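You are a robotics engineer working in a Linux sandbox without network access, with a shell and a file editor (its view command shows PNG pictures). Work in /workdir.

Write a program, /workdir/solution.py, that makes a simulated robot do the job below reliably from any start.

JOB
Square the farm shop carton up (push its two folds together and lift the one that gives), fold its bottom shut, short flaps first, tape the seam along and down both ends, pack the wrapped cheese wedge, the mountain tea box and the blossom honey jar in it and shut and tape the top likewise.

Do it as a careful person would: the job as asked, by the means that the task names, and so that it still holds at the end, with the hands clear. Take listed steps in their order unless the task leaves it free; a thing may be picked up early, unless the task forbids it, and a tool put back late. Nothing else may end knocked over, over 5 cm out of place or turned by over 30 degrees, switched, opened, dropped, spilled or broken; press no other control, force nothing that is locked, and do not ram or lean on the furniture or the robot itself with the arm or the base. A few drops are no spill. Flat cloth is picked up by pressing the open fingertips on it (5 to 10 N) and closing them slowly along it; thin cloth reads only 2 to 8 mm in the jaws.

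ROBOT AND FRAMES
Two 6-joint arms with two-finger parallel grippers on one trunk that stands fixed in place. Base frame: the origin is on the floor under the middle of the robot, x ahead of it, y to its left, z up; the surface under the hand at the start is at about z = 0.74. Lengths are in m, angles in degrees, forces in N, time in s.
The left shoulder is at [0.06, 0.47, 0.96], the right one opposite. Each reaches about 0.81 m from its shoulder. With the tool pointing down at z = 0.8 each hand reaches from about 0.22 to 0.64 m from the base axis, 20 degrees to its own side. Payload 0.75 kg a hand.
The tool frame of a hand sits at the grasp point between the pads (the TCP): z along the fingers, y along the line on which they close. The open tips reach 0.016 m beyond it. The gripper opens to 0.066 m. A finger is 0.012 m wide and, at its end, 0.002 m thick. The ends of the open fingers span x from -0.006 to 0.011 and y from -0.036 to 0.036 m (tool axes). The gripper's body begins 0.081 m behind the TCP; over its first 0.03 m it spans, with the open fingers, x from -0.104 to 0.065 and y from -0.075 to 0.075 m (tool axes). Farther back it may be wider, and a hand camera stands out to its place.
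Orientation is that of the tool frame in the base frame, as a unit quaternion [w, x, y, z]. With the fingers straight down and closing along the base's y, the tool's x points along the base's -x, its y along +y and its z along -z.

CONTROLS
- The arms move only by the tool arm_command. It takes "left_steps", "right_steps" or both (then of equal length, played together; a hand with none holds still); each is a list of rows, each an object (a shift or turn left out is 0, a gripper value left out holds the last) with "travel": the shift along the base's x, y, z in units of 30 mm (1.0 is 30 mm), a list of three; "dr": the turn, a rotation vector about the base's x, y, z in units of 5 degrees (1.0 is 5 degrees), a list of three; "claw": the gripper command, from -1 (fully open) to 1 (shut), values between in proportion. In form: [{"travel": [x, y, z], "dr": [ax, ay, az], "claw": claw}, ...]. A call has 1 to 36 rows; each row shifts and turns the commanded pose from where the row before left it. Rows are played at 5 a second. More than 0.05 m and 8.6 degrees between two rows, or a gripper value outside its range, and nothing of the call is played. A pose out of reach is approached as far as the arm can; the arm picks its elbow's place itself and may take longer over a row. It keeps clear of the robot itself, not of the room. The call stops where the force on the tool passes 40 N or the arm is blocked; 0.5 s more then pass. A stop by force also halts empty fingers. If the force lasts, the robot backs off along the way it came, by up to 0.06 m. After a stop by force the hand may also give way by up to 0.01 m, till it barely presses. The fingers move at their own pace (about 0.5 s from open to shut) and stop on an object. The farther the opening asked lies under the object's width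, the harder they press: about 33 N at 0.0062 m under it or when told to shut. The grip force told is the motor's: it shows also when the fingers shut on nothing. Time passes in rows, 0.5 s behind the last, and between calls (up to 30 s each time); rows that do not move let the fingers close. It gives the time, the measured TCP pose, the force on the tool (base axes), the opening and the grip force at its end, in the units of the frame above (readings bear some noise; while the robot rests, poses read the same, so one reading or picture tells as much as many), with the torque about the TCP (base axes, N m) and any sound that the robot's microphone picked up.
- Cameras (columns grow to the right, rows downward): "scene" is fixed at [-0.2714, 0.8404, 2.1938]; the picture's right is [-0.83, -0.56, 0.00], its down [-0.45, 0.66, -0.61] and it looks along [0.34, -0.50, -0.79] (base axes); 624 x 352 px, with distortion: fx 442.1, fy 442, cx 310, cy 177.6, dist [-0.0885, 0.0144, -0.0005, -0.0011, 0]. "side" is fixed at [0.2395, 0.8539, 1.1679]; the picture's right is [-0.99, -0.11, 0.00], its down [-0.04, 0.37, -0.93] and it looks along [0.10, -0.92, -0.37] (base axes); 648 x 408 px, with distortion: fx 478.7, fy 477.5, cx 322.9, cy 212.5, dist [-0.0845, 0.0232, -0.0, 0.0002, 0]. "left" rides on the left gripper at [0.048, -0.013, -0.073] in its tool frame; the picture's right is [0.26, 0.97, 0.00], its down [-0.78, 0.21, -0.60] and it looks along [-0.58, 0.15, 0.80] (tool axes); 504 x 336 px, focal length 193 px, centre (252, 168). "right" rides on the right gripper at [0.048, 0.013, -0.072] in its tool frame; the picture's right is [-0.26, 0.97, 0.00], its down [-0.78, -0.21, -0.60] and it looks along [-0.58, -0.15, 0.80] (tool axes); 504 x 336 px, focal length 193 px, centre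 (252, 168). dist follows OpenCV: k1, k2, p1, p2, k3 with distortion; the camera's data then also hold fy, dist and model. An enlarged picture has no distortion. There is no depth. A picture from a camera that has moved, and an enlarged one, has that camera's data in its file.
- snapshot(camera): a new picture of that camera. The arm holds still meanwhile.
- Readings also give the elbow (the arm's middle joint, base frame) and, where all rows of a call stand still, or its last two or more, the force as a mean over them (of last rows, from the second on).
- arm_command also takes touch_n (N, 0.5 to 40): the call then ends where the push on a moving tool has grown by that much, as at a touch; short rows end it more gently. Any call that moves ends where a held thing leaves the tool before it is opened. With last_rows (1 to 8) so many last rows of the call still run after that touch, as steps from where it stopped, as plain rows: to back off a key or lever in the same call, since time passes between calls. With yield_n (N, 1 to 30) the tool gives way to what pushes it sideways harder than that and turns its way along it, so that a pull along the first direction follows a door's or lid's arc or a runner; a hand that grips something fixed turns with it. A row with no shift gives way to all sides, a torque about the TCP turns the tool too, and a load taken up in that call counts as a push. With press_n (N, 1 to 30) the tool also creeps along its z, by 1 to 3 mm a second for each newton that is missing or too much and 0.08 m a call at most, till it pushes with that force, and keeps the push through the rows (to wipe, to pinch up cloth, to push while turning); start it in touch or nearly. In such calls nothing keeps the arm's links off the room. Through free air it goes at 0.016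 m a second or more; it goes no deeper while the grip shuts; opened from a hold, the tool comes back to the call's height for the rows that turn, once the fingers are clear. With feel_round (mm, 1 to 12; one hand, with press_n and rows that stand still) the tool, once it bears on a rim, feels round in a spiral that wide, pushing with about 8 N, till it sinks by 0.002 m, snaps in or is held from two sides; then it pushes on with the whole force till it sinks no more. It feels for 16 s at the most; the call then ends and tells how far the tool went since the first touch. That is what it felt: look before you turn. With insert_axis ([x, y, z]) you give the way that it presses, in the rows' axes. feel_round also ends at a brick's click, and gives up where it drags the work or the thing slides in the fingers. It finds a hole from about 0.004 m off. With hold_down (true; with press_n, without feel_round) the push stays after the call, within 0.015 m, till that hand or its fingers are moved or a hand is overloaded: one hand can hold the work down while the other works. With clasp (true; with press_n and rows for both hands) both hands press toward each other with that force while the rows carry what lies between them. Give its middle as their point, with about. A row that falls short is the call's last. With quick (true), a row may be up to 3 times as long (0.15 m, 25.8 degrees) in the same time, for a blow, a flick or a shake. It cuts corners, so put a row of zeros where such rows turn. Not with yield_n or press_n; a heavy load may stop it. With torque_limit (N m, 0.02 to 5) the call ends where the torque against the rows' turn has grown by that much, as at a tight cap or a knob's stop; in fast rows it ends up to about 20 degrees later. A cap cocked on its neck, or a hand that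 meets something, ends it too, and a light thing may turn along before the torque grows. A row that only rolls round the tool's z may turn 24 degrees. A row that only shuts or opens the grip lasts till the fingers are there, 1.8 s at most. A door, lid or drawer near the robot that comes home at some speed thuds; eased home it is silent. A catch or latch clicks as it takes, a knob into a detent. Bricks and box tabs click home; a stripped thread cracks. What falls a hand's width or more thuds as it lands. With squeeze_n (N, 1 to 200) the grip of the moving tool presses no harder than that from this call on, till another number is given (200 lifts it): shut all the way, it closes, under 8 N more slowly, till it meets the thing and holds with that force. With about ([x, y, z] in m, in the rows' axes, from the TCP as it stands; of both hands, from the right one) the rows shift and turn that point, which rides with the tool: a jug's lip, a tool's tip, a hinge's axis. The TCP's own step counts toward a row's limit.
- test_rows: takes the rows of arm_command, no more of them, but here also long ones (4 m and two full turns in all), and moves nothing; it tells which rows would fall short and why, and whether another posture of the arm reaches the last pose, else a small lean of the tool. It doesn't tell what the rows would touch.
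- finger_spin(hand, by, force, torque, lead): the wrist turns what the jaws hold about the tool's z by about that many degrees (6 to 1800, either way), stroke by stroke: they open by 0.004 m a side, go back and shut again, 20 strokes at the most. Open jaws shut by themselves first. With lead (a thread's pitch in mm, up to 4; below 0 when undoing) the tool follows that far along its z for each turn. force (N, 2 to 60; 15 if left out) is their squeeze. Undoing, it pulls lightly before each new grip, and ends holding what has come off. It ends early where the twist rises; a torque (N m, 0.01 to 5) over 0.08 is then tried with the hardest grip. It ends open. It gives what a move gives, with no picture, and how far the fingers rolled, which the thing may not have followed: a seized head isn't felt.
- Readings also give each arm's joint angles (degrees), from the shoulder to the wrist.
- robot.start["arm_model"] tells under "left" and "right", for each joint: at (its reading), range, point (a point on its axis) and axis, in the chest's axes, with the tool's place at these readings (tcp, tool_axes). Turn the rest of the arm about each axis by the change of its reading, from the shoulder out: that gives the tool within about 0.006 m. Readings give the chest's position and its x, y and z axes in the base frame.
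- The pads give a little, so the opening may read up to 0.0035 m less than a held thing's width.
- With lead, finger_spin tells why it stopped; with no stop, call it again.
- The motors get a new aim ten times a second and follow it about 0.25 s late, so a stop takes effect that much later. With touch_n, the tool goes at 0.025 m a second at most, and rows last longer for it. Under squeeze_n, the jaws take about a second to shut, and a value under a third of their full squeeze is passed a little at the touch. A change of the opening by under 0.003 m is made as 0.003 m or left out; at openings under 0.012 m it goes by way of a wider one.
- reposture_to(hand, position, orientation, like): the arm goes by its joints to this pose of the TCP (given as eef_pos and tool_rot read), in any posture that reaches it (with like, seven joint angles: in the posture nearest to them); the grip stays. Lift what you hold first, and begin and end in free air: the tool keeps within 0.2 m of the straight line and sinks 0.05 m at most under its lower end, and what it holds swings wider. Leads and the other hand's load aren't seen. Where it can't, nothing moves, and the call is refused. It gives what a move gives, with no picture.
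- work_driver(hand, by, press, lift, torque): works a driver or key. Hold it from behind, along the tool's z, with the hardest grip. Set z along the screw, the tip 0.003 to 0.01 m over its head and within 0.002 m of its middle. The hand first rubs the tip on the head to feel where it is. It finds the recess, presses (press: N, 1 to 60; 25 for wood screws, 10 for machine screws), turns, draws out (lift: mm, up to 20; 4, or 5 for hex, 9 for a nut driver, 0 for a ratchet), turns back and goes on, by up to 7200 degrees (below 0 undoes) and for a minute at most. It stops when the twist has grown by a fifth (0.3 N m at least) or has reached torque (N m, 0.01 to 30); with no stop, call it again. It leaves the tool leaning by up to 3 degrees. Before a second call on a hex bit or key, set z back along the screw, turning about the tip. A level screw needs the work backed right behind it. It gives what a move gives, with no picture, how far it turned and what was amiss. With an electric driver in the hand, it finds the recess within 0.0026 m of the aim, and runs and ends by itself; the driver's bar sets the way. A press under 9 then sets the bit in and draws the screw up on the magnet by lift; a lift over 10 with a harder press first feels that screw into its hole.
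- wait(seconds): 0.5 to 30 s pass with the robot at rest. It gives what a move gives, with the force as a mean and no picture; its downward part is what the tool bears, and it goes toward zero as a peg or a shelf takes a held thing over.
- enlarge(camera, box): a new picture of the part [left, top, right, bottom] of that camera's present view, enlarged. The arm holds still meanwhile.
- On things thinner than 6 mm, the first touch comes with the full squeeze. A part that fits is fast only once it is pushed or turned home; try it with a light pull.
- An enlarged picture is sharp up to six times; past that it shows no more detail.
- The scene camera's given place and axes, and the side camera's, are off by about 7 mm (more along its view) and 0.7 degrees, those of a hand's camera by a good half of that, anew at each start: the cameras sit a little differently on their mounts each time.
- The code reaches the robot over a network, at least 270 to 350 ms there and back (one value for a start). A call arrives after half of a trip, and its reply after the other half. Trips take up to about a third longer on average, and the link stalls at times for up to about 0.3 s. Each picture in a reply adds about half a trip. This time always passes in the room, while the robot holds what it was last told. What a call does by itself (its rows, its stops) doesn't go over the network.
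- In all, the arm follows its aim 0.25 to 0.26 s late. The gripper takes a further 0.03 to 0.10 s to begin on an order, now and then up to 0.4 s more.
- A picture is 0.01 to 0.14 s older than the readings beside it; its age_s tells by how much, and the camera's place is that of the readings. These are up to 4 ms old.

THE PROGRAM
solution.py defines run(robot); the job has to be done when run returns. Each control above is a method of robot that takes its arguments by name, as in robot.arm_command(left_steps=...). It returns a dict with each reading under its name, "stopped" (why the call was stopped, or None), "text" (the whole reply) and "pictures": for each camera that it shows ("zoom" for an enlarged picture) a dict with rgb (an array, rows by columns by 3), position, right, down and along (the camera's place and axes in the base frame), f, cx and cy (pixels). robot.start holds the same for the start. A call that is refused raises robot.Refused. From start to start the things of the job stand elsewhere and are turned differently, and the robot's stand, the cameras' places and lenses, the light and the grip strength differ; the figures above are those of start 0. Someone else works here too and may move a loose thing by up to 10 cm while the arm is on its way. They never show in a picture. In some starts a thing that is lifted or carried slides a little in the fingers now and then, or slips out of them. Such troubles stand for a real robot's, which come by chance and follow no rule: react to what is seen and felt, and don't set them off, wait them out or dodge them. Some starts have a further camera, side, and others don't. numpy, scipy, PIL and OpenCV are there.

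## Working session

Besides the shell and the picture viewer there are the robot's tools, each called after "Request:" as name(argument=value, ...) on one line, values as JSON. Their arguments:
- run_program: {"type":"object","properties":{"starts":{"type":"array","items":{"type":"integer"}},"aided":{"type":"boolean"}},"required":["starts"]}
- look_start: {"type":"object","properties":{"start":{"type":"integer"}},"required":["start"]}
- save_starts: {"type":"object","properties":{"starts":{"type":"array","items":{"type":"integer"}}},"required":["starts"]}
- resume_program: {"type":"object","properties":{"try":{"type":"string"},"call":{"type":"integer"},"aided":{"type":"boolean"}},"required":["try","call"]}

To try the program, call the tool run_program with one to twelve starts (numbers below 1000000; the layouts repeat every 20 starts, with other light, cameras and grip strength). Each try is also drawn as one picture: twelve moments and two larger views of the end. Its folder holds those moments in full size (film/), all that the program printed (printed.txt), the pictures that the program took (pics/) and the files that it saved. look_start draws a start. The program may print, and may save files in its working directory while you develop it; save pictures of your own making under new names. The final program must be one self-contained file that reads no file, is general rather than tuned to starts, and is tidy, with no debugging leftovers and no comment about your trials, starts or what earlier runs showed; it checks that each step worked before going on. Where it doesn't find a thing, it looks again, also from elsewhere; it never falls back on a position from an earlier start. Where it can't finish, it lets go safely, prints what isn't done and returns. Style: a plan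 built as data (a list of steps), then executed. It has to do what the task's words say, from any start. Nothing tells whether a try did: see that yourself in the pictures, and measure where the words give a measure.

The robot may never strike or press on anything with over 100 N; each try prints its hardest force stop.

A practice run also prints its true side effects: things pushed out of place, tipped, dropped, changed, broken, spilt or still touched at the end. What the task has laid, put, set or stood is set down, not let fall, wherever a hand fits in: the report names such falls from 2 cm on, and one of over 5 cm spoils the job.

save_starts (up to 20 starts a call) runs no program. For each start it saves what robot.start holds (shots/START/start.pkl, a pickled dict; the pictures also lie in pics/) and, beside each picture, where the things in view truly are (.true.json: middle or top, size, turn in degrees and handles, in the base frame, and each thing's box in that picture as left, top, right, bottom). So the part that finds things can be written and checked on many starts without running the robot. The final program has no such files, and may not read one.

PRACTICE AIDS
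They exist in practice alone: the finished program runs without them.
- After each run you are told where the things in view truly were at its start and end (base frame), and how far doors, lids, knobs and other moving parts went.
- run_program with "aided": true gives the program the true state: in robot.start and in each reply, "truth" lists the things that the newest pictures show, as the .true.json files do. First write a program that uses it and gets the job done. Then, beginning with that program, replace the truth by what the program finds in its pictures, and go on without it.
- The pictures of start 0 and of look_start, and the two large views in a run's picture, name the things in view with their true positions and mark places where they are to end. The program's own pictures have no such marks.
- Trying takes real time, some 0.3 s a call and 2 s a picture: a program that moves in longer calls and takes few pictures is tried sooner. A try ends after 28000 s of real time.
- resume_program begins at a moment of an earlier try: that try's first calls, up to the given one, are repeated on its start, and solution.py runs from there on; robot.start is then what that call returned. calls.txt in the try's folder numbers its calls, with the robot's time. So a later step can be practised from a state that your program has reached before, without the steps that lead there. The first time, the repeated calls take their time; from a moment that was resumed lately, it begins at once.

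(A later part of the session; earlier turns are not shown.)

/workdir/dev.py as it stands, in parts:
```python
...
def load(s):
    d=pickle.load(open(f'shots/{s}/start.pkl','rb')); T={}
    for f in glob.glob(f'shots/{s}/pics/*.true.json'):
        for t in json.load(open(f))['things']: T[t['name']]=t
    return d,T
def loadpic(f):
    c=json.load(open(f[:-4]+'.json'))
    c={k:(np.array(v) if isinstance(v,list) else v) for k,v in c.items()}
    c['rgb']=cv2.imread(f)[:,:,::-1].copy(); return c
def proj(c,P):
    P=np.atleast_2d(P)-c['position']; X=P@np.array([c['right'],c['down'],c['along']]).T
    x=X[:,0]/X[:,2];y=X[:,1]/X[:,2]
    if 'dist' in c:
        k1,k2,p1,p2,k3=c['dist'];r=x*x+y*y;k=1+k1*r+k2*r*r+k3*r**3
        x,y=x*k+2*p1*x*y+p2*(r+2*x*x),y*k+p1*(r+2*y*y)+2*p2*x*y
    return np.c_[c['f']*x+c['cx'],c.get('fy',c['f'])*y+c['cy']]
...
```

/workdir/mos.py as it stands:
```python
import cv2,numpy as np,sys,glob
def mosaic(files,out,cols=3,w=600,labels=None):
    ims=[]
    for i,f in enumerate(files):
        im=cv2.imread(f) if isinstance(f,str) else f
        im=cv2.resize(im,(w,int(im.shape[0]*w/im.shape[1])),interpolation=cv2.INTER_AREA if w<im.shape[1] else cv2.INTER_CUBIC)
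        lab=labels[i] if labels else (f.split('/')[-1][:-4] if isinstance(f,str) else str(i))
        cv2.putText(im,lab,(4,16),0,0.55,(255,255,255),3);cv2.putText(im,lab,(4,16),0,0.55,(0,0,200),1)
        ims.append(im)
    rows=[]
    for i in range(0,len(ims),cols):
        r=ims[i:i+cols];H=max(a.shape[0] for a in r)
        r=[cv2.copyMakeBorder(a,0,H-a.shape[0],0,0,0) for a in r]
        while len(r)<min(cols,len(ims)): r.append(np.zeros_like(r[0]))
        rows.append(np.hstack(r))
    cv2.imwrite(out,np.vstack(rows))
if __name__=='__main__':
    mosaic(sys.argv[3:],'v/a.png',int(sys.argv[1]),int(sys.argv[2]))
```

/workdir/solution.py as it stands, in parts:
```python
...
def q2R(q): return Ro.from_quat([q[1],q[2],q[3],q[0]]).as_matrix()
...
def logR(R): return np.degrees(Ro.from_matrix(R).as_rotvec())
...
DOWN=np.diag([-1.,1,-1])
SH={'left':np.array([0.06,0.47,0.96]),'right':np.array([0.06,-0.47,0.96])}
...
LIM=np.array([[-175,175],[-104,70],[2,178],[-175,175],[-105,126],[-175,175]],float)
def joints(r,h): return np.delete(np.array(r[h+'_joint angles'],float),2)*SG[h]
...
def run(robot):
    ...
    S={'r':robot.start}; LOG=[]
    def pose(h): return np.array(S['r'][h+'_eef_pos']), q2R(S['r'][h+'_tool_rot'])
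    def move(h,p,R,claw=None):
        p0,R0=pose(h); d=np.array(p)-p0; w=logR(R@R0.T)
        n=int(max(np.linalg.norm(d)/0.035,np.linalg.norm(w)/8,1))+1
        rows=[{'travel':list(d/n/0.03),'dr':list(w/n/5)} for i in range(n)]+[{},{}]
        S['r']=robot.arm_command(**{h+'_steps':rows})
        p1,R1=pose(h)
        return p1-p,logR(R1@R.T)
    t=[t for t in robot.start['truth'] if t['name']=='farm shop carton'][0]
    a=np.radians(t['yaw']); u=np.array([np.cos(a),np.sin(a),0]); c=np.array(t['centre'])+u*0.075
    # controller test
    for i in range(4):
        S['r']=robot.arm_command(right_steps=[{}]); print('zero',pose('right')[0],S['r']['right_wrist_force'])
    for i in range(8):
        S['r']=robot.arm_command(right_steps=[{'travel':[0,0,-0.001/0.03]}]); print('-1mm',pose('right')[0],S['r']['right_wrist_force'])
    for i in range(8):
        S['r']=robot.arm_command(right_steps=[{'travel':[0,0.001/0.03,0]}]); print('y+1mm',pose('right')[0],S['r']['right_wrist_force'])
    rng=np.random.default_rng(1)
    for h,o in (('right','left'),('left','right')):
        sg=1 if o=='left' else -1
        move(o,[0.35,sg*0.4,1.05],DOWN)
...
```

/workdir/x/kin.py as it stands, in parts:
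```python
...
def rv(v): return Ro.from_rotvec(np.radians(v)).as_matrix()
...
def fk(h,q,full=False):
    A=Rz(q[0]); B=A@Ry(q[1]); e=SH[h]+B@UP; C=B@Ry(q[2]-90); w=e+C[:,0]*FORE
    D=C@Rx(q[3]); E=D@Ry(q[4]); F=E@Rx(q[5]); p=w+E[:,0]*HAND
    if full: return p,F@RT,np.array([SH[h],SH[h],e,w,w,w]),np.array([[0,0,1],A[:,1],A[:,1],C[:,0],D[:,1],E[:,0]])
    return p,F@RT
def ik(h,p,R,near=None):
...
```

View /workdir/v/a.png

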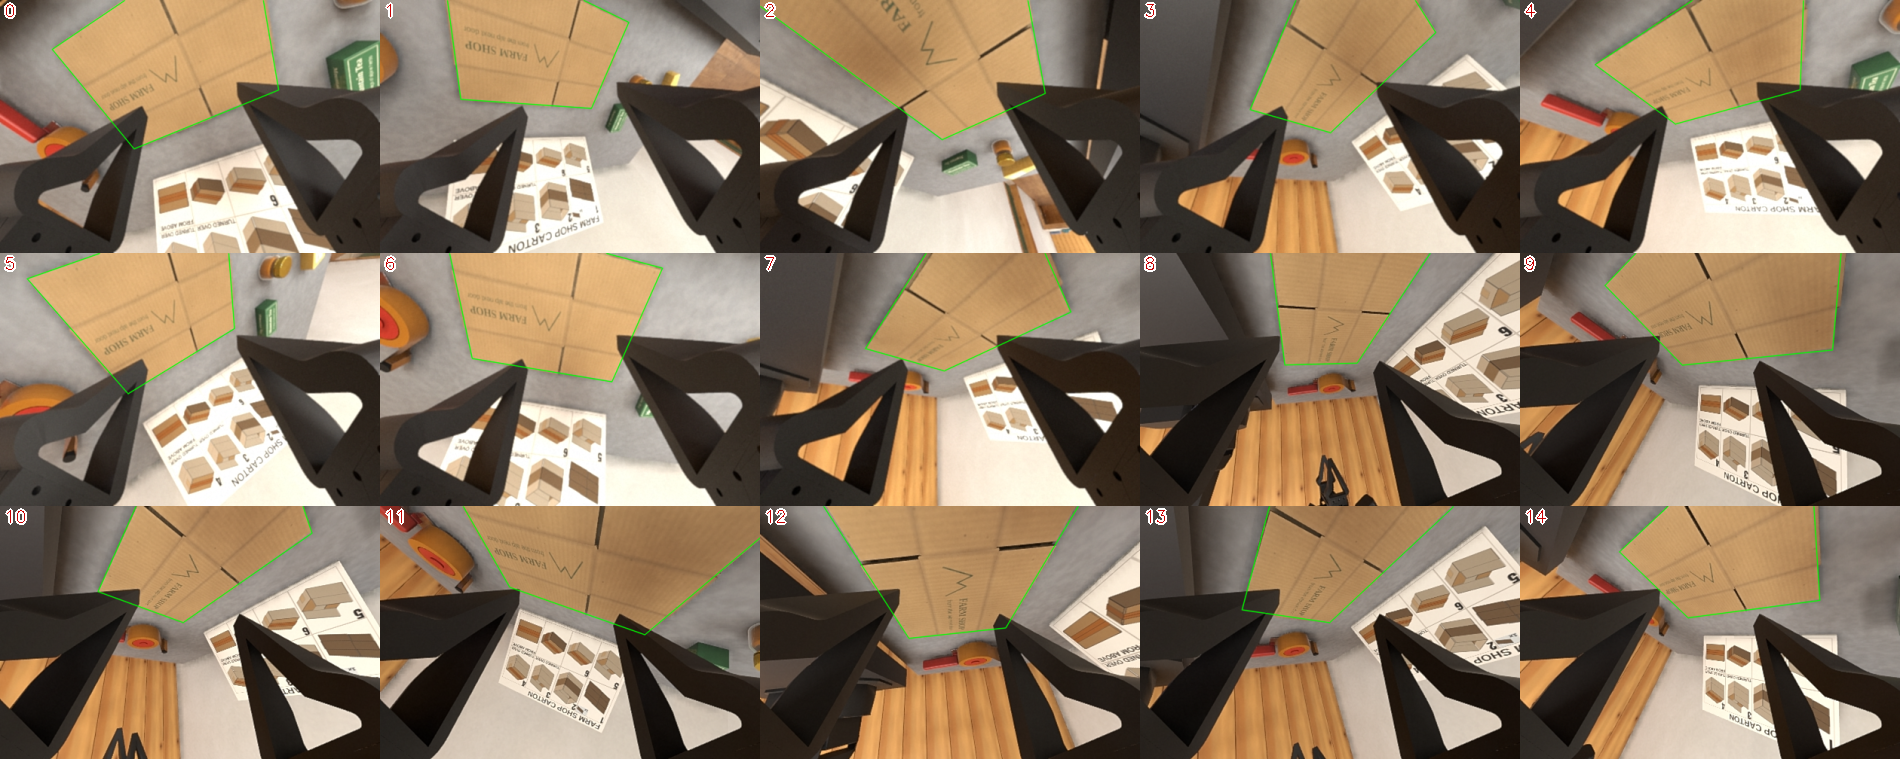

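```bash
cd /workdir; cat > cal2.py <<'EOF'
import sys; sys.path.insert(0,'x')
from kin import *
from dev import *
from scipy.optimize import least_squares
np.set_printoptions(precision=2,suppress=True,linewidth=170)
def grav(h,q):
    p,R,O,A=fk(h,q,True); e=O[2];w=O[3]
    ms=[(0.8,(O[0]+e)/2+ (e-O[0])*0.2,2),(0.32,e+(w-e)*0.35,3),(0.41,e+(w-e)*0.8,4),(0.12,w+R[:,2]*0.04,5),(0.6,w+R[:,2]*0.11-R[:,0]*0.02,6)]
    return np.array([sum(A[j]@np.cross(c-O[j],[0,0,-9.81*m]) for m,c,k in ms if k>j) for j in range(6)])
for s in (10,19,7):
  t,LOG=pickle.load(open(f'v/cal{s}.pkl','rb'))
  for h in ('right','left'):
    Ls=[L for L in LOG if L['h']==h]
    for a,b in zip(Ls[:-1],Ls[1:]): b['dir']=np.sign(b['q']-a['q'])
    Ls=[L for L in Ls[1:] if L['obs'][3].sum()>45 and L['res']<0.4]
    for L in Ls: L['q']=ik(h,L['p'],L['R'],L['q']); L['g']=grav(h,L['q'])
    def cam(L,x,use):
        q=L['q']+x[:6]
        if 'g' in use: q=q+x[12:18]*L['g']
        if 'b' in use: q=q+x[18:24]*L['dir']
        if 's' in use: q=q+x[24:30]*np.tanh(L['g']/0.05)
        if 'k' in use: q=q+x[30:36]*(L['q']-np.array([30*(1 if h=='right' else -1),10,90,0,80,0]))/100
        p,R=fk(h,q); c=dict(L['pic']); Rc=L['R'].T@np.array([c['right'],c['down'],c['along']]).T; pc=L['R'].T@(c['position']-L['p'])
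        Rc=R@rv(x[6:9])@Rc
        c.update(position=p+R@(pc+x[9:12]/1000),right=Rc[:,0],down=Rc[:,1],along=Rc[:,2]); return c
    for use in ('','g','gb','gbs','gbk'):
        def fun(x):
            out=[]
            for L in Ls:
                S,n,e,ok=L['obs']; out.append(((proj(cam(L,x,use),S[ok][::3])-e[ok][::3])*n[ok][::3]).sum(1))
            return np.r_[np.concatenate(out),x*np.r_[[0.1]*6,[3]*3,[0.5]*3,[0.5]*24]]
        sol=least_squares(fun,np.zeros(36),loss='soft_l1',f_scale=0.7,max_nfev=15); x=sol.x
        print(s,h,len(Ls),use,'med %.2f rms %.2f'%(np.median(np.abs(sol.fun[:-36])),np.std(sol.fun[:-36])),'off',x[:6],'cam',x[6:12],*[(k,x[12+6*i:18+6*i]) for i,k in enumerate('gbsk') if k in use and use!='g'])
EOF
time python3 cal2.py | sed 's/array//g'
```

```text
10 right 30  med 0.33 rms 0.76 off [-1.03  0.13  0.16  4.26 -1.82  1.83] cam [-0.14 -0.39 -0.    2.24  0.78 -6.82]
10 right 30 g med 0.22 rms 0.61 off [-0.92 -0.48  0.51  4.16 -1.98  3.13] cam [-0.26 -0.15 -1.1   0.38 -0.61 -7.48]
10 right 30 gb med 0.22 rms 0.60 off [-0.93 -0.52  0.56  4.16 -1.96  2.37] cam [-0.28 -0.18 -0.35  0.33 -0.19 -7.16] ('g', ([-0.  ,  0.07, -0.01,  0.27, -0.14, -0.59])) ('b', ([ 0.02,  0.01,  0.01,  0.01,  0.01, -0.03]))
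10 right 30 gbs med 0.22 rms 0.60 off [-0.94 -0.37  0.38  4.17 -1.96  2.36] cam [-0.24 -0.24 -0.36  0.65  0.07 -6.6 ] ('g', ([ 0.  ,  0.06, -0.02,  0.26, -0.14, -0.05])) ('b', ([ 0.02,  0.02,  0.01,  0.02,  0.01, -0.03])) ('s', ([ 0.  , -0.22,  0.25,  0.03,  0.02, -0.06]))
10 right 30 gbk med 0.24 rms 0.59 off [-1.08 -1.44  0.65  4.14 -1.52  1.24] cam [-0.31 -0.28  0.77  0.18  0.09 -1.73] ('g', ([-0.  ,  0.07, -0.01, -0.05,  0.31, -0.06])) ('b', ([ 0.  ,  0.02,  0.02,  0.01,  0.01, -0.03])) ('k', ([ 1.09,  1.11,  0.86, -0.91,  0.42, -0.13]))
10 left 31  med 0.16 rms 0.51 off [-0.51  0.06  0.13  2.01  0.2  -0.15] cam [-0.32 -0.18 -0.02 -0.36  1.28  2.01]
10 left 31 g med 0.16 rms 0.48 off [-0.52 -0.29  0.6   2.02  0.08 -0.16] cam [-0.32 -0.24 -0.02 -0.31  1.42  3.04]
10 left 31 gb med 0.16 rms 0.48 off [-0.52 -0.31  0.5   2.02  0.08 -0.15] cam [-0.32 -0.24 -0.02 -0.28  1.48  3.14] ('g', ([ 0.  ,  0.02, -0.03,  0.19,  0.22, -3.47])) ('b', ([-0.01,  0.  ,  0.  , -0.02,  0.  , -0.01]))
10 left 31 gbs med 0.16 rms 0.48 off [-0.52 -0.32  0.54  2.01 -0.02 -0.16] cam [-0.31 -0.26 -0.02 -0.24  1.51  3.16] ('g', ([ 0.  ,  0.02, -0.04,  0.13,  0.26, -0.15])) ('b', ([-0.01,  0.  ,  0.  , -0.03,  0.  , -0.01])) ('s', ([ 0.  , -0.01,  0.02,  0.02,  0.08, -0.26]))
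10 left 31 gbk med 0.16 rms 0.48 off [-0.73  0.12 -0.04  2.02 -0.01 -0.15] cam [-0.31 -0.28 -0.02  0.05  1.6   2.29] ('g', ([ 0.  , -0.02,  0.06,  0.02,  0.54, -1.67])) ('b', ([-0.  ,  0.  ,  0.  , -0.01, -0.  ,  0.  ])) ('k', ([-0.56,  0.05, -0.11, -0.52,  0.04, -0.18]))
19 right 22  med 0.81 rms 10.60 off [ 2.39  0.66 -0.43 -7.27  1.46 -3.24] cam [-0.76 -0.97  0.03 -6.23 -6.49  7.21]
19 right 22 g med 0.32 rms 10.69 off [ 1.98  3.59 -0.38 -7.05  2.05 -3.27] cam [-0.07 -0.66 -0.22 -2.34 -1.1   4.38]
19 right 22 gb med 0.33 rms 10.64 off [ 2.09  3.25 -0.06 -7.09  2.   -3.16] cam [ 0.03 -0.73 -0.31 -2.31 -0.91  4.91] ('g', ([-0.  , -0.23, -0.59, -1.81, -0.42,  5.59])) ('b', ([-0.03, -0.04, -0.02, -0.  ,  0.03, -0.02]))
19 right 22 gbs med 0.33 rms 10.60 off [ 2.09  2.08 -0.17 -7.12  1.94 -3.93] cam [ 0.04 -0.65  0.44 -2.58 -0.18  4.46] ('g', ([ 0.  , -0.22, -0.53, -1.51, -0.36, -0.07])) ('b', ([-0.04, -0.04, -0.01,  0.  ,  0.02,  0.  ])) ('s', ([ 0.  ,  1.18, -0.06, -0.14, -0.07,  0.44]))
19 right 22 gbk med 0.31 rms 10.36 off [ 2.27  3.86  0.2  -7.17  1.67 -3.64] cam [-0.03 -0.79  0.56 -2.19 -0.41  2.02] ('g', ([ 0.  , -0.29, -0.61, -0.73, -0.45,  0.65])) ('b', ([ 0.01, -0.03,  0.01,  0.01,  0.04,  0.14])) ('k', ([-0.92, -0.5 , -0.9 ,  1.26, -0.27, -0.52]))
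19 left 31  med 0.30 rms 0.64 off [ 1.22  0.29 -0.66 -4.32 -0.04 -2.33] cam [ 0.26 -0.73 -0.01 -0.79  0.23  2.39]
19 left 31 g med 0.24 rms 0.56 off [ 1.19 -1.41  0.87 -4.28 -0.45 -2.34] cam [ 0.26 -0.69 -0.01 -1.37  0.51  6.32]
19 left 31 gb med 0.22 rms 0.54 off [ 1.17 -1.38  1.18 -4.27 -0.46 -2.32] cam [ 0.3  -0.79 -0.02 -0.97  0.93  6.45] ('g', ([ 0.  ,  0.09, -0.2 ,  0.37,  0.29, -6.42])) ('b', ([-0.01, -0.02, -0.02, -0.04,  0.02,  0.01]))
19 left 31 gbs med 0.22 rms 0.54 off [ 1.17 -1.38  1.18 -4.27 -0.48 -2.33] cam [ 0.31 -0.81 -0.02 -0.94  1.04  6.58] ('g', ([ 0.  ,  0.09, -0.2 ,  0.26,  0.34, -0.09])) ('b', ([-0.01, -0.02, -0.02, -0.05,  0.02,  0.  ])) ('s', ([ 0.  , -0.05,  0.05,  0.03, -0.01, -0.45]))
19 left 31 gbk med 0.21 rms 0.51 off [ 0.82 -0.12  1.17 -4.27 -0.81 -2.36] cam [ 0.34 -0.86  0.04 -0.3   1.28  4.75] ('g', ([-0.  , -0.02, -0.32,  0.2 ,  1.04, -3.65])) ('b', ([-0.01,  0.  ,  0.  , -0.02, -0.  ,  0.01])) ('k', ([-0.96, -0.29, -0.84, -0.61,  0.01, -0.24]))
7 right 34  med 0.33 rms 0.73 off [ 0.04 -0.02 -0.    0.05  0.18  0.37] cam [-0.17  0.44 -0.    6.12  0.97 -0.09]
7 right 34 g med 0.23 rms 0.57 off [-0.02  0.87  0.    0.14  0.3   0.39] cam [-0.02  0.63 -0.02  6.36  1.97 -2.03]
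7 right 34 gb med 0.23 rms 0.57 off [-0.02  0.86 -0.02  0.14  0.3   0.38] cam [-0.01  0.62 -0.02  6.36  2.02 -2.01] ('g', ([ 0.  , -0.05, -0.15, -0.73, -0.11,  3.41])) ('b', ([-0.01, -0.  , -0.  , -0.01, -0.  , -0.04]))
7 right 34 gbs med 0.23 rms 0.56 off [-0.02  0.87  0.    0.15  0.33  0.38] cam [-0.01  0.62 -0.02  6.33  2.02 -1.93] ('g', ([-0.  , -0.06, -0.17, -0.79, -0.18, -0.12])) ('b', ([-0.01, -0.  , -0.  , -0.  ,  0.  , -0.04])) ('s', ([0.  , 0.03, 0.  , 0.03, 0.03, 0.26]))
7 right 34 gbk med 0.23 rms 0.51 off [0.11 1.66 0.22 0.15 0.05 0.47] cam [-0.02  0.49 -0.02  7.3   2.06 -4.5 ] ('g', ([-0.  , -0.13, -0.21, -0.42,  0.03,  3.57])) ('b', ([ 0.01, -0.01,  0.  ,  0.01,  0.  , -0.  ])) ('k', ([-0.99, -0.59, -1.04,  0.22, -0.31, -0.31]))
7 left 32  med 0.39 rms 0.64 off [-0.24  0.34  0.34 -0.64 -2.95 -0.59] cam [-0.31 -0.59  0.02  4.11 -5.01 -2.05]
7 left 32 g med 0.33 rms 0.59 off [-0.29 -1.26  1.6  -0.6  -3.28 -0.65] cam [-0.32 -0.53  0.03  3.42 -4.84  1.51]
7 left 32 gb med 0.30 rms 0.57 off [-0.31 -1.25  2.07 -0.57 -3.24 -0.64] cam [-0.32 -0.63  0.02  3.75 -4.65  2.06] ('g', ([ 0.  ,  0.08, -0.17,  0.47,  0.04, -4.64])) ('b', ([ 0.03, -0.  ,  0.01,  0.03,  0.05,  0.06]))
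7 left 32 gbs med 0.29 rms 0.57 off [-0.32 -1.14  1.91 -0.57 -2.9  -0.65] cam [-0.32 -0.63  0.02  3.8  -4.59  1.89] ('g', ([ 0.  ,  0.08, -0.16,  0.56, -0.01, -0.08])) ('b', ([0.03, 0.  , 0.  , 0.04, 0.05, 0.07])) ('s', ([ 0.  , -0.04,  0.07, -0.03, -0.33, -0.34]))
7 left 32 gbk med 0.27 rms 0.54 off [-0.52 -0.35  2.34 -0.53 -3.52 -0.77] cam [-0.29 -0.7   0.15  4.22 -4.57  1.07] ('g', ([ 0.  , -0.01, -0.29,  0.67,  0.75, -4.26])) ('b', ([0.03, 0.01, 0.01, 0.04, 0.01, 0.05])) ('k', ([-0.57,  0.05, -0.42,  0.02,  0.41,  0.02]))
real	0m38.352s
user	1m1.705s
sys	0m0.170s
```

```bash
cd /workdir
python3 - <<'EOF'
from dev import *
a=np.radians(28); ex=np.array([np.cos(a),np.sin(a),0]); ey=np.array([-ex[1],ex[0],0]); c0=np.array([0.365,-0.506,0])
def rect(c,z,s=2500):
    X,Y=np.meshgrid(np.arange(-0.18,0.18,1/s),np.arange(0.09,-0.09,-1/s))
    P=c0+X[...,None]*ex+Y[...,None]*ey+[0,0,z]; q=proj(c,P.reshape(-1,3)).reshape(X.shape+(2,)).astype(np.float32)
    im=cv2.remap(c['rgb'][:,:,::-1].copy(),q[...,0],q[...,1],cv2.INTER_CUBIC)
    for x in np.arange(-0.16,0.17,0.02):
        i=int((x+0.18)*s); cv2.line(im,(i,0),(i,im.shape[0]),(255,255,255) if abs(x)<1e-6 else (200,160,0),1); cv2.putText(im,'%d'%round(x*1000),(i+2,im.shape[0]-4),0,0.4,(255,255,255),1)
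    for y in np.arange(-0.08,0.09,0.02):
        i=int((0.09-y)*s); cv2.line(im,(0,i),(im.shape[1],i),(255,255,255) if abs(y)<1e-6 else (200,160,0),1); cv2.putText(im,'%d'%round(y*1000),(2,i-2),0,0.4,(255,255,255),1)
    return im
p='runs/003_start0/pics/'
ims=[rect(loadpic(p+'003_zoom.png'),0.794),rect(loadpic(p+'003_zoom.png'),0.78),rect(loadpic(p+'011_zoom.png'),0.794),rect(loadpic(p+'014_zoom.png'),0.794)]
mosaic(ims,'v/a.png',2,900,['003 z.794','003 z.78','011 .794','014 .794'])
EOF
```

```text
(no output)
```

View /workdir/v/a.png

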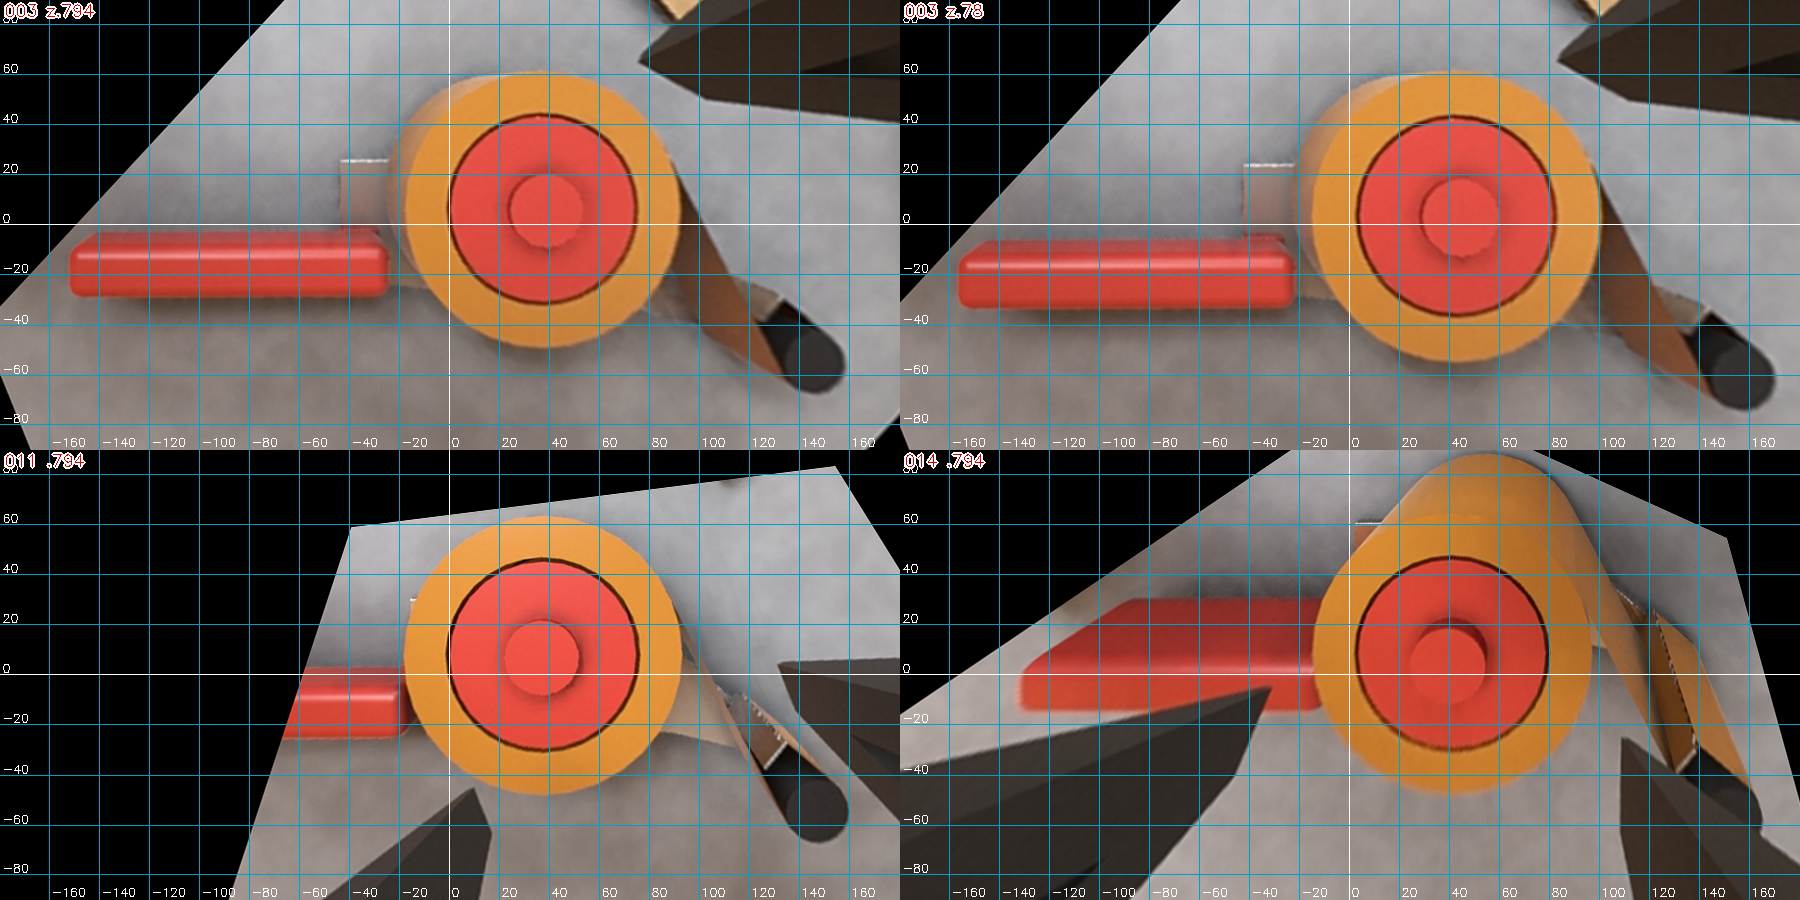

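```bash
cd /workdir
cat > x/mot.py <<'EOF'
np.set_printoptions(precision=3,suppress=True,linewidth=170)
OFFS={10:{'right':[-1.03,0.13,0.16,4.26,-1.82,1.83],'left':[-0.51,0.06,0.13,2.01,0.2,-0.15]}}
def unit(v): v=np.array(v,float); return v/np.linalg.norm(v)
def frame(z,y=None,x=None):
    z=unit(z)
    if y is not None: x=unit(np.cross(y,z))
    else: x=unit(np.array(x,float)-z*np.dot(x,z))
    return np.c_[x,np.cross(z,x),z]
def claw(w): return float(np.clip(1-2*w/0.066,-1,1))
class Bot:
    def __init__(s,robot,off):
        s.rb=robot; s.r=robot.start; s.off={h:np.array(v,float) for h,v in off.items()}
        s.cmd={h:s.read(h) for h in SH}; s.log=open('log.txt','w'); s.n=0; s.T={}; s.tr(s.r)
    def tr(s,r):
        for t in r.get('truth') or []: s.T[t['name'].replace('farm shop carton ','')]=t
    def say(s,*a): print(*a,file=s.log,flush=True)
    def read(s,h): return np.array(s.r[h+'_eef_pos']),q2R(s.r[h+'_tool_rot'])
    def q(s,h):
        q=joints(s.r,h); k=ik(h,*s.read(h),q); return k if k is not None and np.abs(k-q).max()<0.3 else q
    def pose(s,h): return fk(h,s.q(h)+s.off[h])
    def goal(s,h):
        q=ik(h,*s.cmd[h],s.q(h)); return fk(h,q+s.off[h]) if q is not None else s.pose(h)
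    def F(s,h): return np.array(s.r[h+'_wrist_force'])
    def go(s,left=None,right=None,v=0.03,w=7,hold=0,**kw):
        P={h:(p if isinstance(p,list) else [p]) for h,p in (('left',left),('right',right)) if p is not None}
        n=max(len(p) for p in P.values()); rows={h:[] for h in P}; cur={h:s.goal(h) for h in P}; c={h:s.cmd[h] for h in P}; qn={h:s.q(h) for h in P}; cs={h:[] for h in P}
        for i in range(n):
            W={h:P[h][min(i,len(P[h])-1)] for h in P}
            m=max(1,*[int(np.ceil(max(np.linalg.norm(W[h][0]-cur[h][0])/v,np.linalg.norm(logR(W[h][1]@cur[h][1].T))/w)-1e-6)) for h in P])
            for h in P:
                p0,R0=cur[h]; p1,R1=np.array(W[h][0],float),W[h][1]; d=logR(R1@R0.T)
                for k in range(1,m+1):
                    q=ik(h,p0+(p1-p0)*k/m,rv(d*k/m)@R0,qn[h])
                    if q is None: raise RuntimeError(f'{h} out of reach {p1}')
                    if (q<LIM[:,0]).any() or (q>LIM[:,1]).any(): s.say('LIMIT',h,q)
                    qn[h]=q; pr,Rr=fk(h,q-s.off[h]); row={'travel':list((pr-c[h][0])/0.03),'dr':list(logR(Rr@c[h][1].T)/5)}
                    if len(W[h])>2 and k==1: row['claw']=claw(W[h][2])
                    rows[h].append(row); c[h]=(pr,Rr); cs[h].append(c[h])
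                cur[h]=(p1,R1)
        for h in P: rows[h]+=[{}]*hold; cs[h]+=[cs[h][-1]]*hold
        N=len(rows[h])
        for i in range(0,N,36):
            s.r=s.rb.arm_command(**{h+'_steps':rows[h][i:i+36] for h in P},**kw); s.tr(s.r)
            for h in P: s.cmd[h]=s.read(h) if s.r['stopped'] else cs[h][min(i+35,N-1)]
            if s.r['stopped']: s.say('STOP',s.r['stopped']); break
        for h in P: s.say(' t%.0f'%s.r['clock'],h,s.pose(h)[0],'err mm',((s.pose(h)[0]-cur[h][0])*1000).round(1),logR(s.pose(h)[1]@cur[h][1].T).round(1),'F',s.F(h),'w',s.r[h+'_grip_width'],'q',s.q(h).round(0))
        return s.r['stopped']
    def grip(s,h,wd,**kw):
        s.r=s.rb.arm_command(**{h+'_steps':[{'claw':claw(wd)},{},{}]},**kw); s.tr(s.r); s.say(' grip',h,s.r[h+'_grip_width'],s.r[h+'_finger_force'],s.r['stopped'])
    def view(s,tag,c=None,r=0.25,cams=('scene','side')):
        for cam in cams:
            pic=s.P0[cam] if cam in ('scene','side') else None
            if c is None or pic is None: rr=s.rb.snapshot(camera=cam); im=rr['pictures'][cam]
            else:
                X=np.array([pic['right'],pic['down'],pic['along']])@(np.array(c)-pic['position']); u,v=pic['f']*X[:2]/X[2]+[pic['cx'],pic['cy']]; d=pic['f']*r/X[2]; H,W=pic['rgb'].shape[:2]
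                rr=s.rb.enlarge(camera=cam,box=[int(max(u-d,0)),int(max(v-d*0.6,0)),int(min(u+d,W)),int(min(v+d*0.6,H))]); im=rr['pictures']['zoom']
            s.tr(rr); cv2.imwrite('v%02d_%s_%s.png'%(s.n,tag,cam),im['rgb'][:,:,::-1])
        s.n+=1; s.state(tag)
    def state(s,tag):
        T=s.T; c=T.get('farm shop carton',{})
        s.say('#',tag,'t%.0f'%s.r['clock'],c.get('centre'),c.get('yaw'),c.get('tilt'),' '.join('%s=%.0f'%(''.join(w[0] for w in n.split()),t['now']) for n,t in sorted(T.items()) if 'now' in t))
def boot(robot,st):
    import os
    b=Bot(robot,OFFS[st]); b.P0=CAMS[st]; return b
CAMS={}
EOF
cat > mk.py <<'EOF'
import sys,pickle,numpy as np
src=''.join(open('x/'+f+'.py').read()+'\n' for f in ['kin','mot'])
cams={}
for s in (10,):
    d=pickle.load(open(f'shots/{s}/start.pkl','rb'))
    src+=f'CAMS[{s}]={{'+','.join(repr(k)+':dict('+','.join(f'{a}=np.array({np.array(v[a]).tolist()})' for a in ('position','right','down','along','f','cx','cy'))+f',rgb=np.zeros({v["rgb"].shape}))' for k,v in d['pictures'].items() if k in('scene','side'))+'}\n'
for f in sys.argv[1:]: src+=open('x/'+f+'.py').read()+'\n'
open('solution.py','w').write(src)
EOF
cat > x/e2.py <<'EOF'
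def run(robot):
    b=boot(robot,10); A=np.array
    x0=0.375; yl=-0.015; yh=-0.235; C=[0.375,-0.18,0.8]
    RL=frame([0,-0.7,-0.7],y=[1,0,0]); 
    RL=frame([0,-0.64,-0.77],x=[0,0.77,-0.64])
    RR=frame([0,0.64,-0.77],y=[0,0.77,0.64])
    tip=lambda p,R,o=(0,0,0.016):(A(p)-R@A(o),R)
    b.go(left=tip([x0,yl+0.02,0.86],RL)+(0,),right=tip([x0,-0.41,0.86],RR)+(0,))
    b.go(left=tip([x0,yl+0.02,0.76],RL),right=tip([x0,-0.41,0.76],RR),v=0.02,hold=1)
    for z in (0.75,0.745,0.742,0.739,0.736):
        b.go(left=tip([x0,yl+0.02,z],RL),right=tip([x0,-0.41,z],RR),v=0.005,hold=1)
    b.view('down',C,cams=('scene','side','left','right'))
    for d in (0.01,0.0,-0.004,-0.008):
        b.go(left=tip([x0,yl+max(d,0)+0.003,0.738],RL),right=tip([x0,-0.385-d,0.738],RR),v=0.005,hold=1)
    b.view('push',C,cams=('scene','side','left','right'))
    for a in (5,10,20,35,50,70,90):
        r=0.137 if a<30 else 0.13
        b.go(right=tip([x0,yh-r*np.cos(np.radians(a)),0.738+r*np.sin(np.radians(a))],RR),v=0.008,hold=1)
        b.view('a%d'%a,C,cams=('scene','side') if a in(20,50,90) else ('scene',))
    b.go(right=tip([x0,-0.40,0.9],RR),v=0.01)
    b.view('rel',C)
EOF
python3 mk.py e2
```

```text
(no output)
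```

Request:
run_program(starts=[10], aided=true)

```text
start 10: the program ran to its end; ended at 51 s after 39 calls; force stops 10, the hardest at 54 N; side effects: parcel honey is still touched; picture: runs/005_start10/film.png
truly, at the start (base frame, m): farm shop carton middle [0.375, -0.125, 0.742], turned -90.0 degrees; wrapped cheese wedge middle [0.377, 0.276, 0.76], turned -153.0 degrees; farm shop carton inside top [0.33, -0.125, 0.818], turned -90.0 degrees; mountain tea box middle [0.527, 0.107, 0.76], turned -171.0 degrees; blossom honey jar middle [0.384, 0.109, 0.771], turned -175.0 degrees; farm shop carton left bottom flap middle [0.29, -0.09, 0.748], turned to 0.0 degrees (shut 90.0, open 0.0); farm shop carton left wall middle [0.375, -0.09, 0.748], turned to 2.0 degrees (shut 90.0, open 0.0); farm shop carton front bottom flap middle [0.286, -0.125, 0.742], turned to 0.0 degrees (shut 90.0, open 0.0); farm shop carton left top flap middle [0.46, -0.09, 0.748], turned to 0.0 degrees (shut 90.0, open 0.0); farm shop carton front top flap middle [0.464, -0.125, 0.742], turned to 0.0 degrees (shut 90.0, open 0.0); farm shop carton back bottom flap middle [0.286, -0.275, 0.751], turned to 0.0 degrees (shut 90.0, open 0.0); farm shop carton back wall middle [0.375, -0.275, 0.751], turned to 178.0 degrees (shut 90.0, open 0.0); farm shop carton right bottom flap middle [0.29, -0.31, 0.744], turned to -0.0 degrees (shut 90.0, open 0.0); farm shop carton right wall middle [0.375, -0.31, 0.744], turned to 2.0 degrees (shut 90.0, open 0.0); farm shop carton back top flap middle [0.464, -0.275, 0.751], turned to 0.0 degrees (shut 90.0, open 0.0); farm shop carton right top flap middle [0.46, -0.31, 0.744], turned to -0.0 degrees (shut 90.0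, open 0.0)
truly, at the end (base frame, m): farm shop carton middle [0.375, -0.125, 0.742], turned -90.0 degrees; wrapped cheese wedge middle [0.377, 0.276, 0.76], turned -153.0 degrees; farm shop carton inside top [0.33, -0.125, 0.818], turned -90.0 degrees; mountain tea box middle [0.527, 0.107, 0.76], turned -171.0 degrees; blossom honey jar middle [0.389, 0.108, 0.771], turned -170.0 degrees; farm shop carton left wall middle [0.375, -0.09, 0.748], turned to 2.0 degrees (shut 90.0, open 0.0); farm shop carton left bottom flap middle [0.29, -0.09, 0.748], turned to 0.0 degrees (shut 90.0, open 0.0); farm shop carton left top flap middle [0.46, -0.09, 0.748], turned to 0.0 degrees (shut 90.0, open 0.0); farm shop carton front bottom flap middle [0.286, -0.125, 0.742], turned to 0.0 degrees (shut 90.0, open 0.0); farm shop carton front top flap middle [0.464, -0.125, 0.742], turned to 0.0 degrees (shut 90.0, open 0.0); red tape gun middle [0.398, -0.498, 0.769], turned 12.0 degrees; farm shop carton right wall middle [0.375, -0.31, 0.744], turned to 2.0 degrees (shut 90.0, open 0.0); farm shop carton right bottom flap middle [0.29, -0.31, 0.744], turned to -0.0 degrees (shut 90.0, open 0.0); farm shop carton back wall middle [0.375, -0.275, 0.751], turned to 178.0 degrees (shut 90.0, open 0.0); farm shop carton back bottom flap middle [0.286, -0.275, 0.751], turned to 0.0 degrees (shut 90.0, open 0.0); farm shop carton back top flap middle [0.464, -0.275, 0.751], turned to 0.0 degrees (shut 90.0, open 0.0)
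truly, parts that move: farm shop carton left bottom flap turns from 90 (shut) to 0 (open) degrees: 0 at the start, 0 to 0 on the way, 0 at the end; farm shop carton left wall turns from 90 (shut) to 0 (open) degrees: 2 at the start, 2 to 2 on the way, 2 at the end; farm shop carton front bottom flap turns from 90 (shut) to 0 (open) degrees: 0 at the start, 0 to 0 on the way, 0 at the end; farm shop carton left top flap turns from 90 (shut) to 0 (open) degrees: 0 at the start, 0 to 0 on the way, 0 at the end; farm shop carton front top flap turns from 90 (shut) to 0 (open) degrees: 0 at the start, 0 to 0 on the way, 0 at the end; farm shop carton back bottom flap turns from 90 (shut) to 0 (open) degrees: 0 at the start, 0 to 0 on the way, 0 at the end; farm shop carton back wall turns from 90 (shut) to 0 (open) degrees: 178 at the start, 178 to 178 on the way, 178 at the end; farm shop carton right bottom flap turns from 90 (shut) to 0 (open) degrees: -0 at the start, -0 to -0 on the way, -0 at the end
```

```bash
cd /workdir; R=runs/005_start10; head -24 $R/log.txt | cut -c1-220; python3 mos.py 4 450 $R/v00*
```

```text
 t4 left [0.371 0.021 0.871] err mm [-4.3  5.5 -1.1] [ 0.4  1.3 -0.6] F [-8.3  6.4  1.2] w 0.0 q [-45.  30.  93. -51.  38.  79.]
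 t4 right [ 0.37  -0.419  0.876] err mm [-4.9  1.5  3.9] [ 0.6  0.3 -0.4] F [-6.6  1.5  2. ] w 0.0 q [-13.  10. 126.  40.  66. -43.]
 t6 left [0.374 0.017 0.784] err mm [-1.4  1.8 11.3] [-0.6  1.4 -0.4] F [-3.6  3.9 13.2] w 0.0 q [-45.  41.  94. -67.  31.  98.]
 t6 right [ 0.378 -0.42   0.786] err mm [ 3.1  0.2 13.2] [ 0.9 -0.4 -1.2] F [-9.  -0.4 28.3] w 0.0 q [-13.  26. 126.  49.  54. -58.]
STOP stopped in row 3 (right hand): the force on the tool passed its limit at 46 N (the readings are from after the stop); the commanded pose is now the measured one
 t7 left [0.374 0.013 0.785] err mm [-1.  -1.8 23. ] [-1.4  2.   0.6] F [ 1.4 -2.   2.5] w 0.0 q [-45.  41.  94. -68.  31.  98.]
 t7 right [ 0.38  -0.42   0.786] err mm [ 4.9  0.2 24. ] [ 1.1 -0.6 -1.8] F [ 2.3 -0.5 -0.6] w 0.0 q [-13.  26. 126.  49.  54. -58.]
STOP stopped in row 5 (right hand): the force on the tool passed its limit at 54 N (the readings are from after the stop); the commanded pose is now the measured one
 t9 left [0.374 0.008 0.787] err mm [-1.3 -7.4 29.8] [-2.   1.1  0.9] F [ 0.4 -0.5  3.6] w 0.0 q [-46.  41.  94. -69.  30.  98.]
 t9 right [ 0.382 -0.42   0.785] err mm [ 7.1 -0.1 27.4] [ 0.4 -0.9 -2. ] F [-1.   1.5  2.4] w 0.0 q [-13.  26. 126.  49.  54. -58.]
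STOP stopped in row 6 (right hand): the force on the tool passed its limit at 48 N (the readings are from after the stop); the commanded pose is now the measured one
 t10 left [0.374 0.006 0.787] err mm [-1.5 -9.7 33.1] [-2.4  0.9  1.4] F [ 0.2 -1.   3.7] w 0.0 q [-46.  41.  94. -70.  29.  99.]
 t10 right [ 0.384 -0.421  0.785] err mm [ 8.9 -0.7 30.2] [ 0.1 -1.2 -2.3] F [-1.1  1.   1.8] w 0.0 q [-13.  26. 126.  50.  53. -58.]
STOP stopped in row 6 (right hand): the force on the tool passed its limit at 44 N (the readings are from after the stop); the commanded pose is now the measured one
 t12 left [0.372 0.003 0.787] err mm [ -2.8 -11.8  36. ] [-2.7  1.5  1.6] F [-0.4  0.2  4. ] w 0.0 q [-46.  41.  93. -71.  30.  99.]
 t12 right [ 0.386 -0.422  0.784] err mm [10.7 -1.5 32.9] [-0.  -1.8 -2.5] F [ 1.3 -0.7  0.7] w 0.0 q [-13.  26. 126.  50.  53. -58.]
STOP stopped in row 6 (right hand): the force on the tool passed its limit at 44 N (the readings are from after the stop); the commanded pose is now the measured one
 t14 left [0.373 0.001 0.788] err mm [ -1.6 -14.   40.1] [-3.3  1.4  2. ] F [ 0.  -0.6  2.6] w 0.0 q [-46.  41.  93. -72.  29. 100.]
 t14 right [ 0.387 -0.422  0.784] err mm [11.7 -1.9 35.6] [-0.1 -2.  -2.4] F [ 3.1 -0.3 -0.3] w 0.0 q [-13.  26. 126.  50.  53. -58.]
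# down t14 [0.375, -0.125, 0.742] -90.0 0 bbf=0 btf=0 bw=178 fbf=0 ftf=0 lbf=0 ltf=0 lw=2 rbf=-0 rtf=-0 rw=2
STOP stopped in row 6 (right hand): the force on the tool passed its limit at 42 N (the readings are from after the stop); the commanded pose is now the measured one
 t18 left [0.371 0.005 0.773] err mm [-4.  -3.3 22.3] [-2.1  0.7  0.5] F [ 2.3 -3.1 -2.2] w 0.0 q [-46.  43.  93. -72.  29. 102.]
 t18 right [ 0.39  -0.422  0.784] err mm [ 15.2 -16.4  33.3] [-0.4 -2.3 -3.7] F [-2.5  2.4  2.7] w 0.0 q [-13.  26. 126.  51.  52. -58.]
STOP stopped in row 8 (right hand): the force on the tool passed its limit at 47 N (the readings are from after the stop); the commanded pose is now the measured one
```

View /workdir/v/a.png

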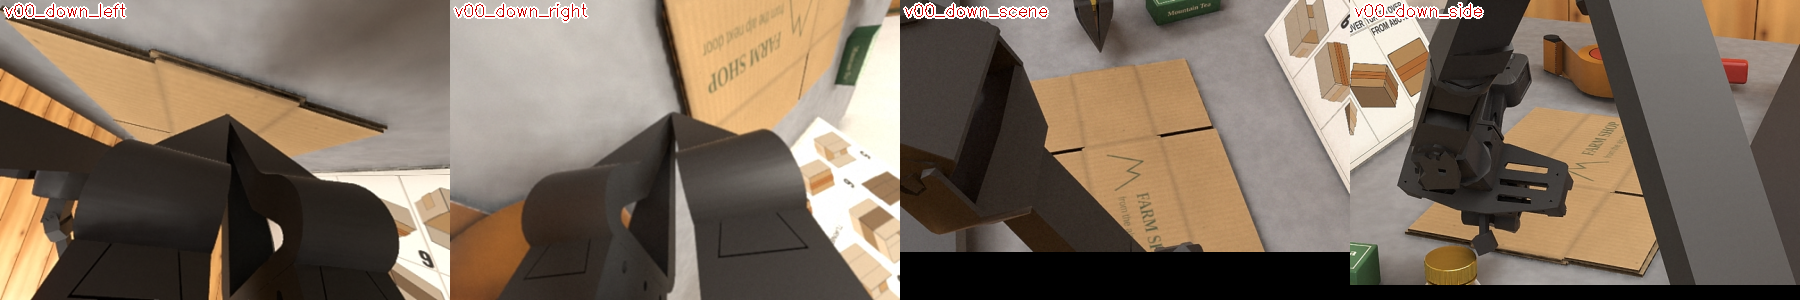

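```bash
cd /workdir
cat > x/e3.py <<'EOF'
def run(robot):
    b=boot(robot,10); A=np.array; L=[]
    b.go(left=([0.2,0.68,1.2],DOWN))
    p=A([0.40,-0.15,0.95]); cam=b.P0['side']['position']; d=unit(p+[0,0,0.1]-cam)
    z=unit(A([0,0,-1.])-d*(-d[2]))
    for R,w in ((frame(z,y=-d),0.066),(frame(z,x=-d),0.066),(frame(z,x=-d),0.0),(frame(z,x=d),0.0)):
        if R[:,0]@d>0.9: b.go(right=(p,frame(z,y=-d)))
        b.go(right=(p,R,w),hold=3)
        pic=b.P0['side'];X=np.array([pic['right'],pic['down'],pic['along']])@(p+[0,0,0.1]-pic['position']); u,v=pic['f']*X[:2]/X[2]+[pic['cx'],pic['cy']]
        r=robot.enlarge(camera='side',box=[int(u-110),max(0,int(v-70)),int(u+110),int(v+70)])
        L.append((b.pose('right'),r['pictures']['zoom']))
    pickle.dump(L,open('hand.pkl','wb'))
EOF
python3 mk.py e3
```

```text
(no output)
```

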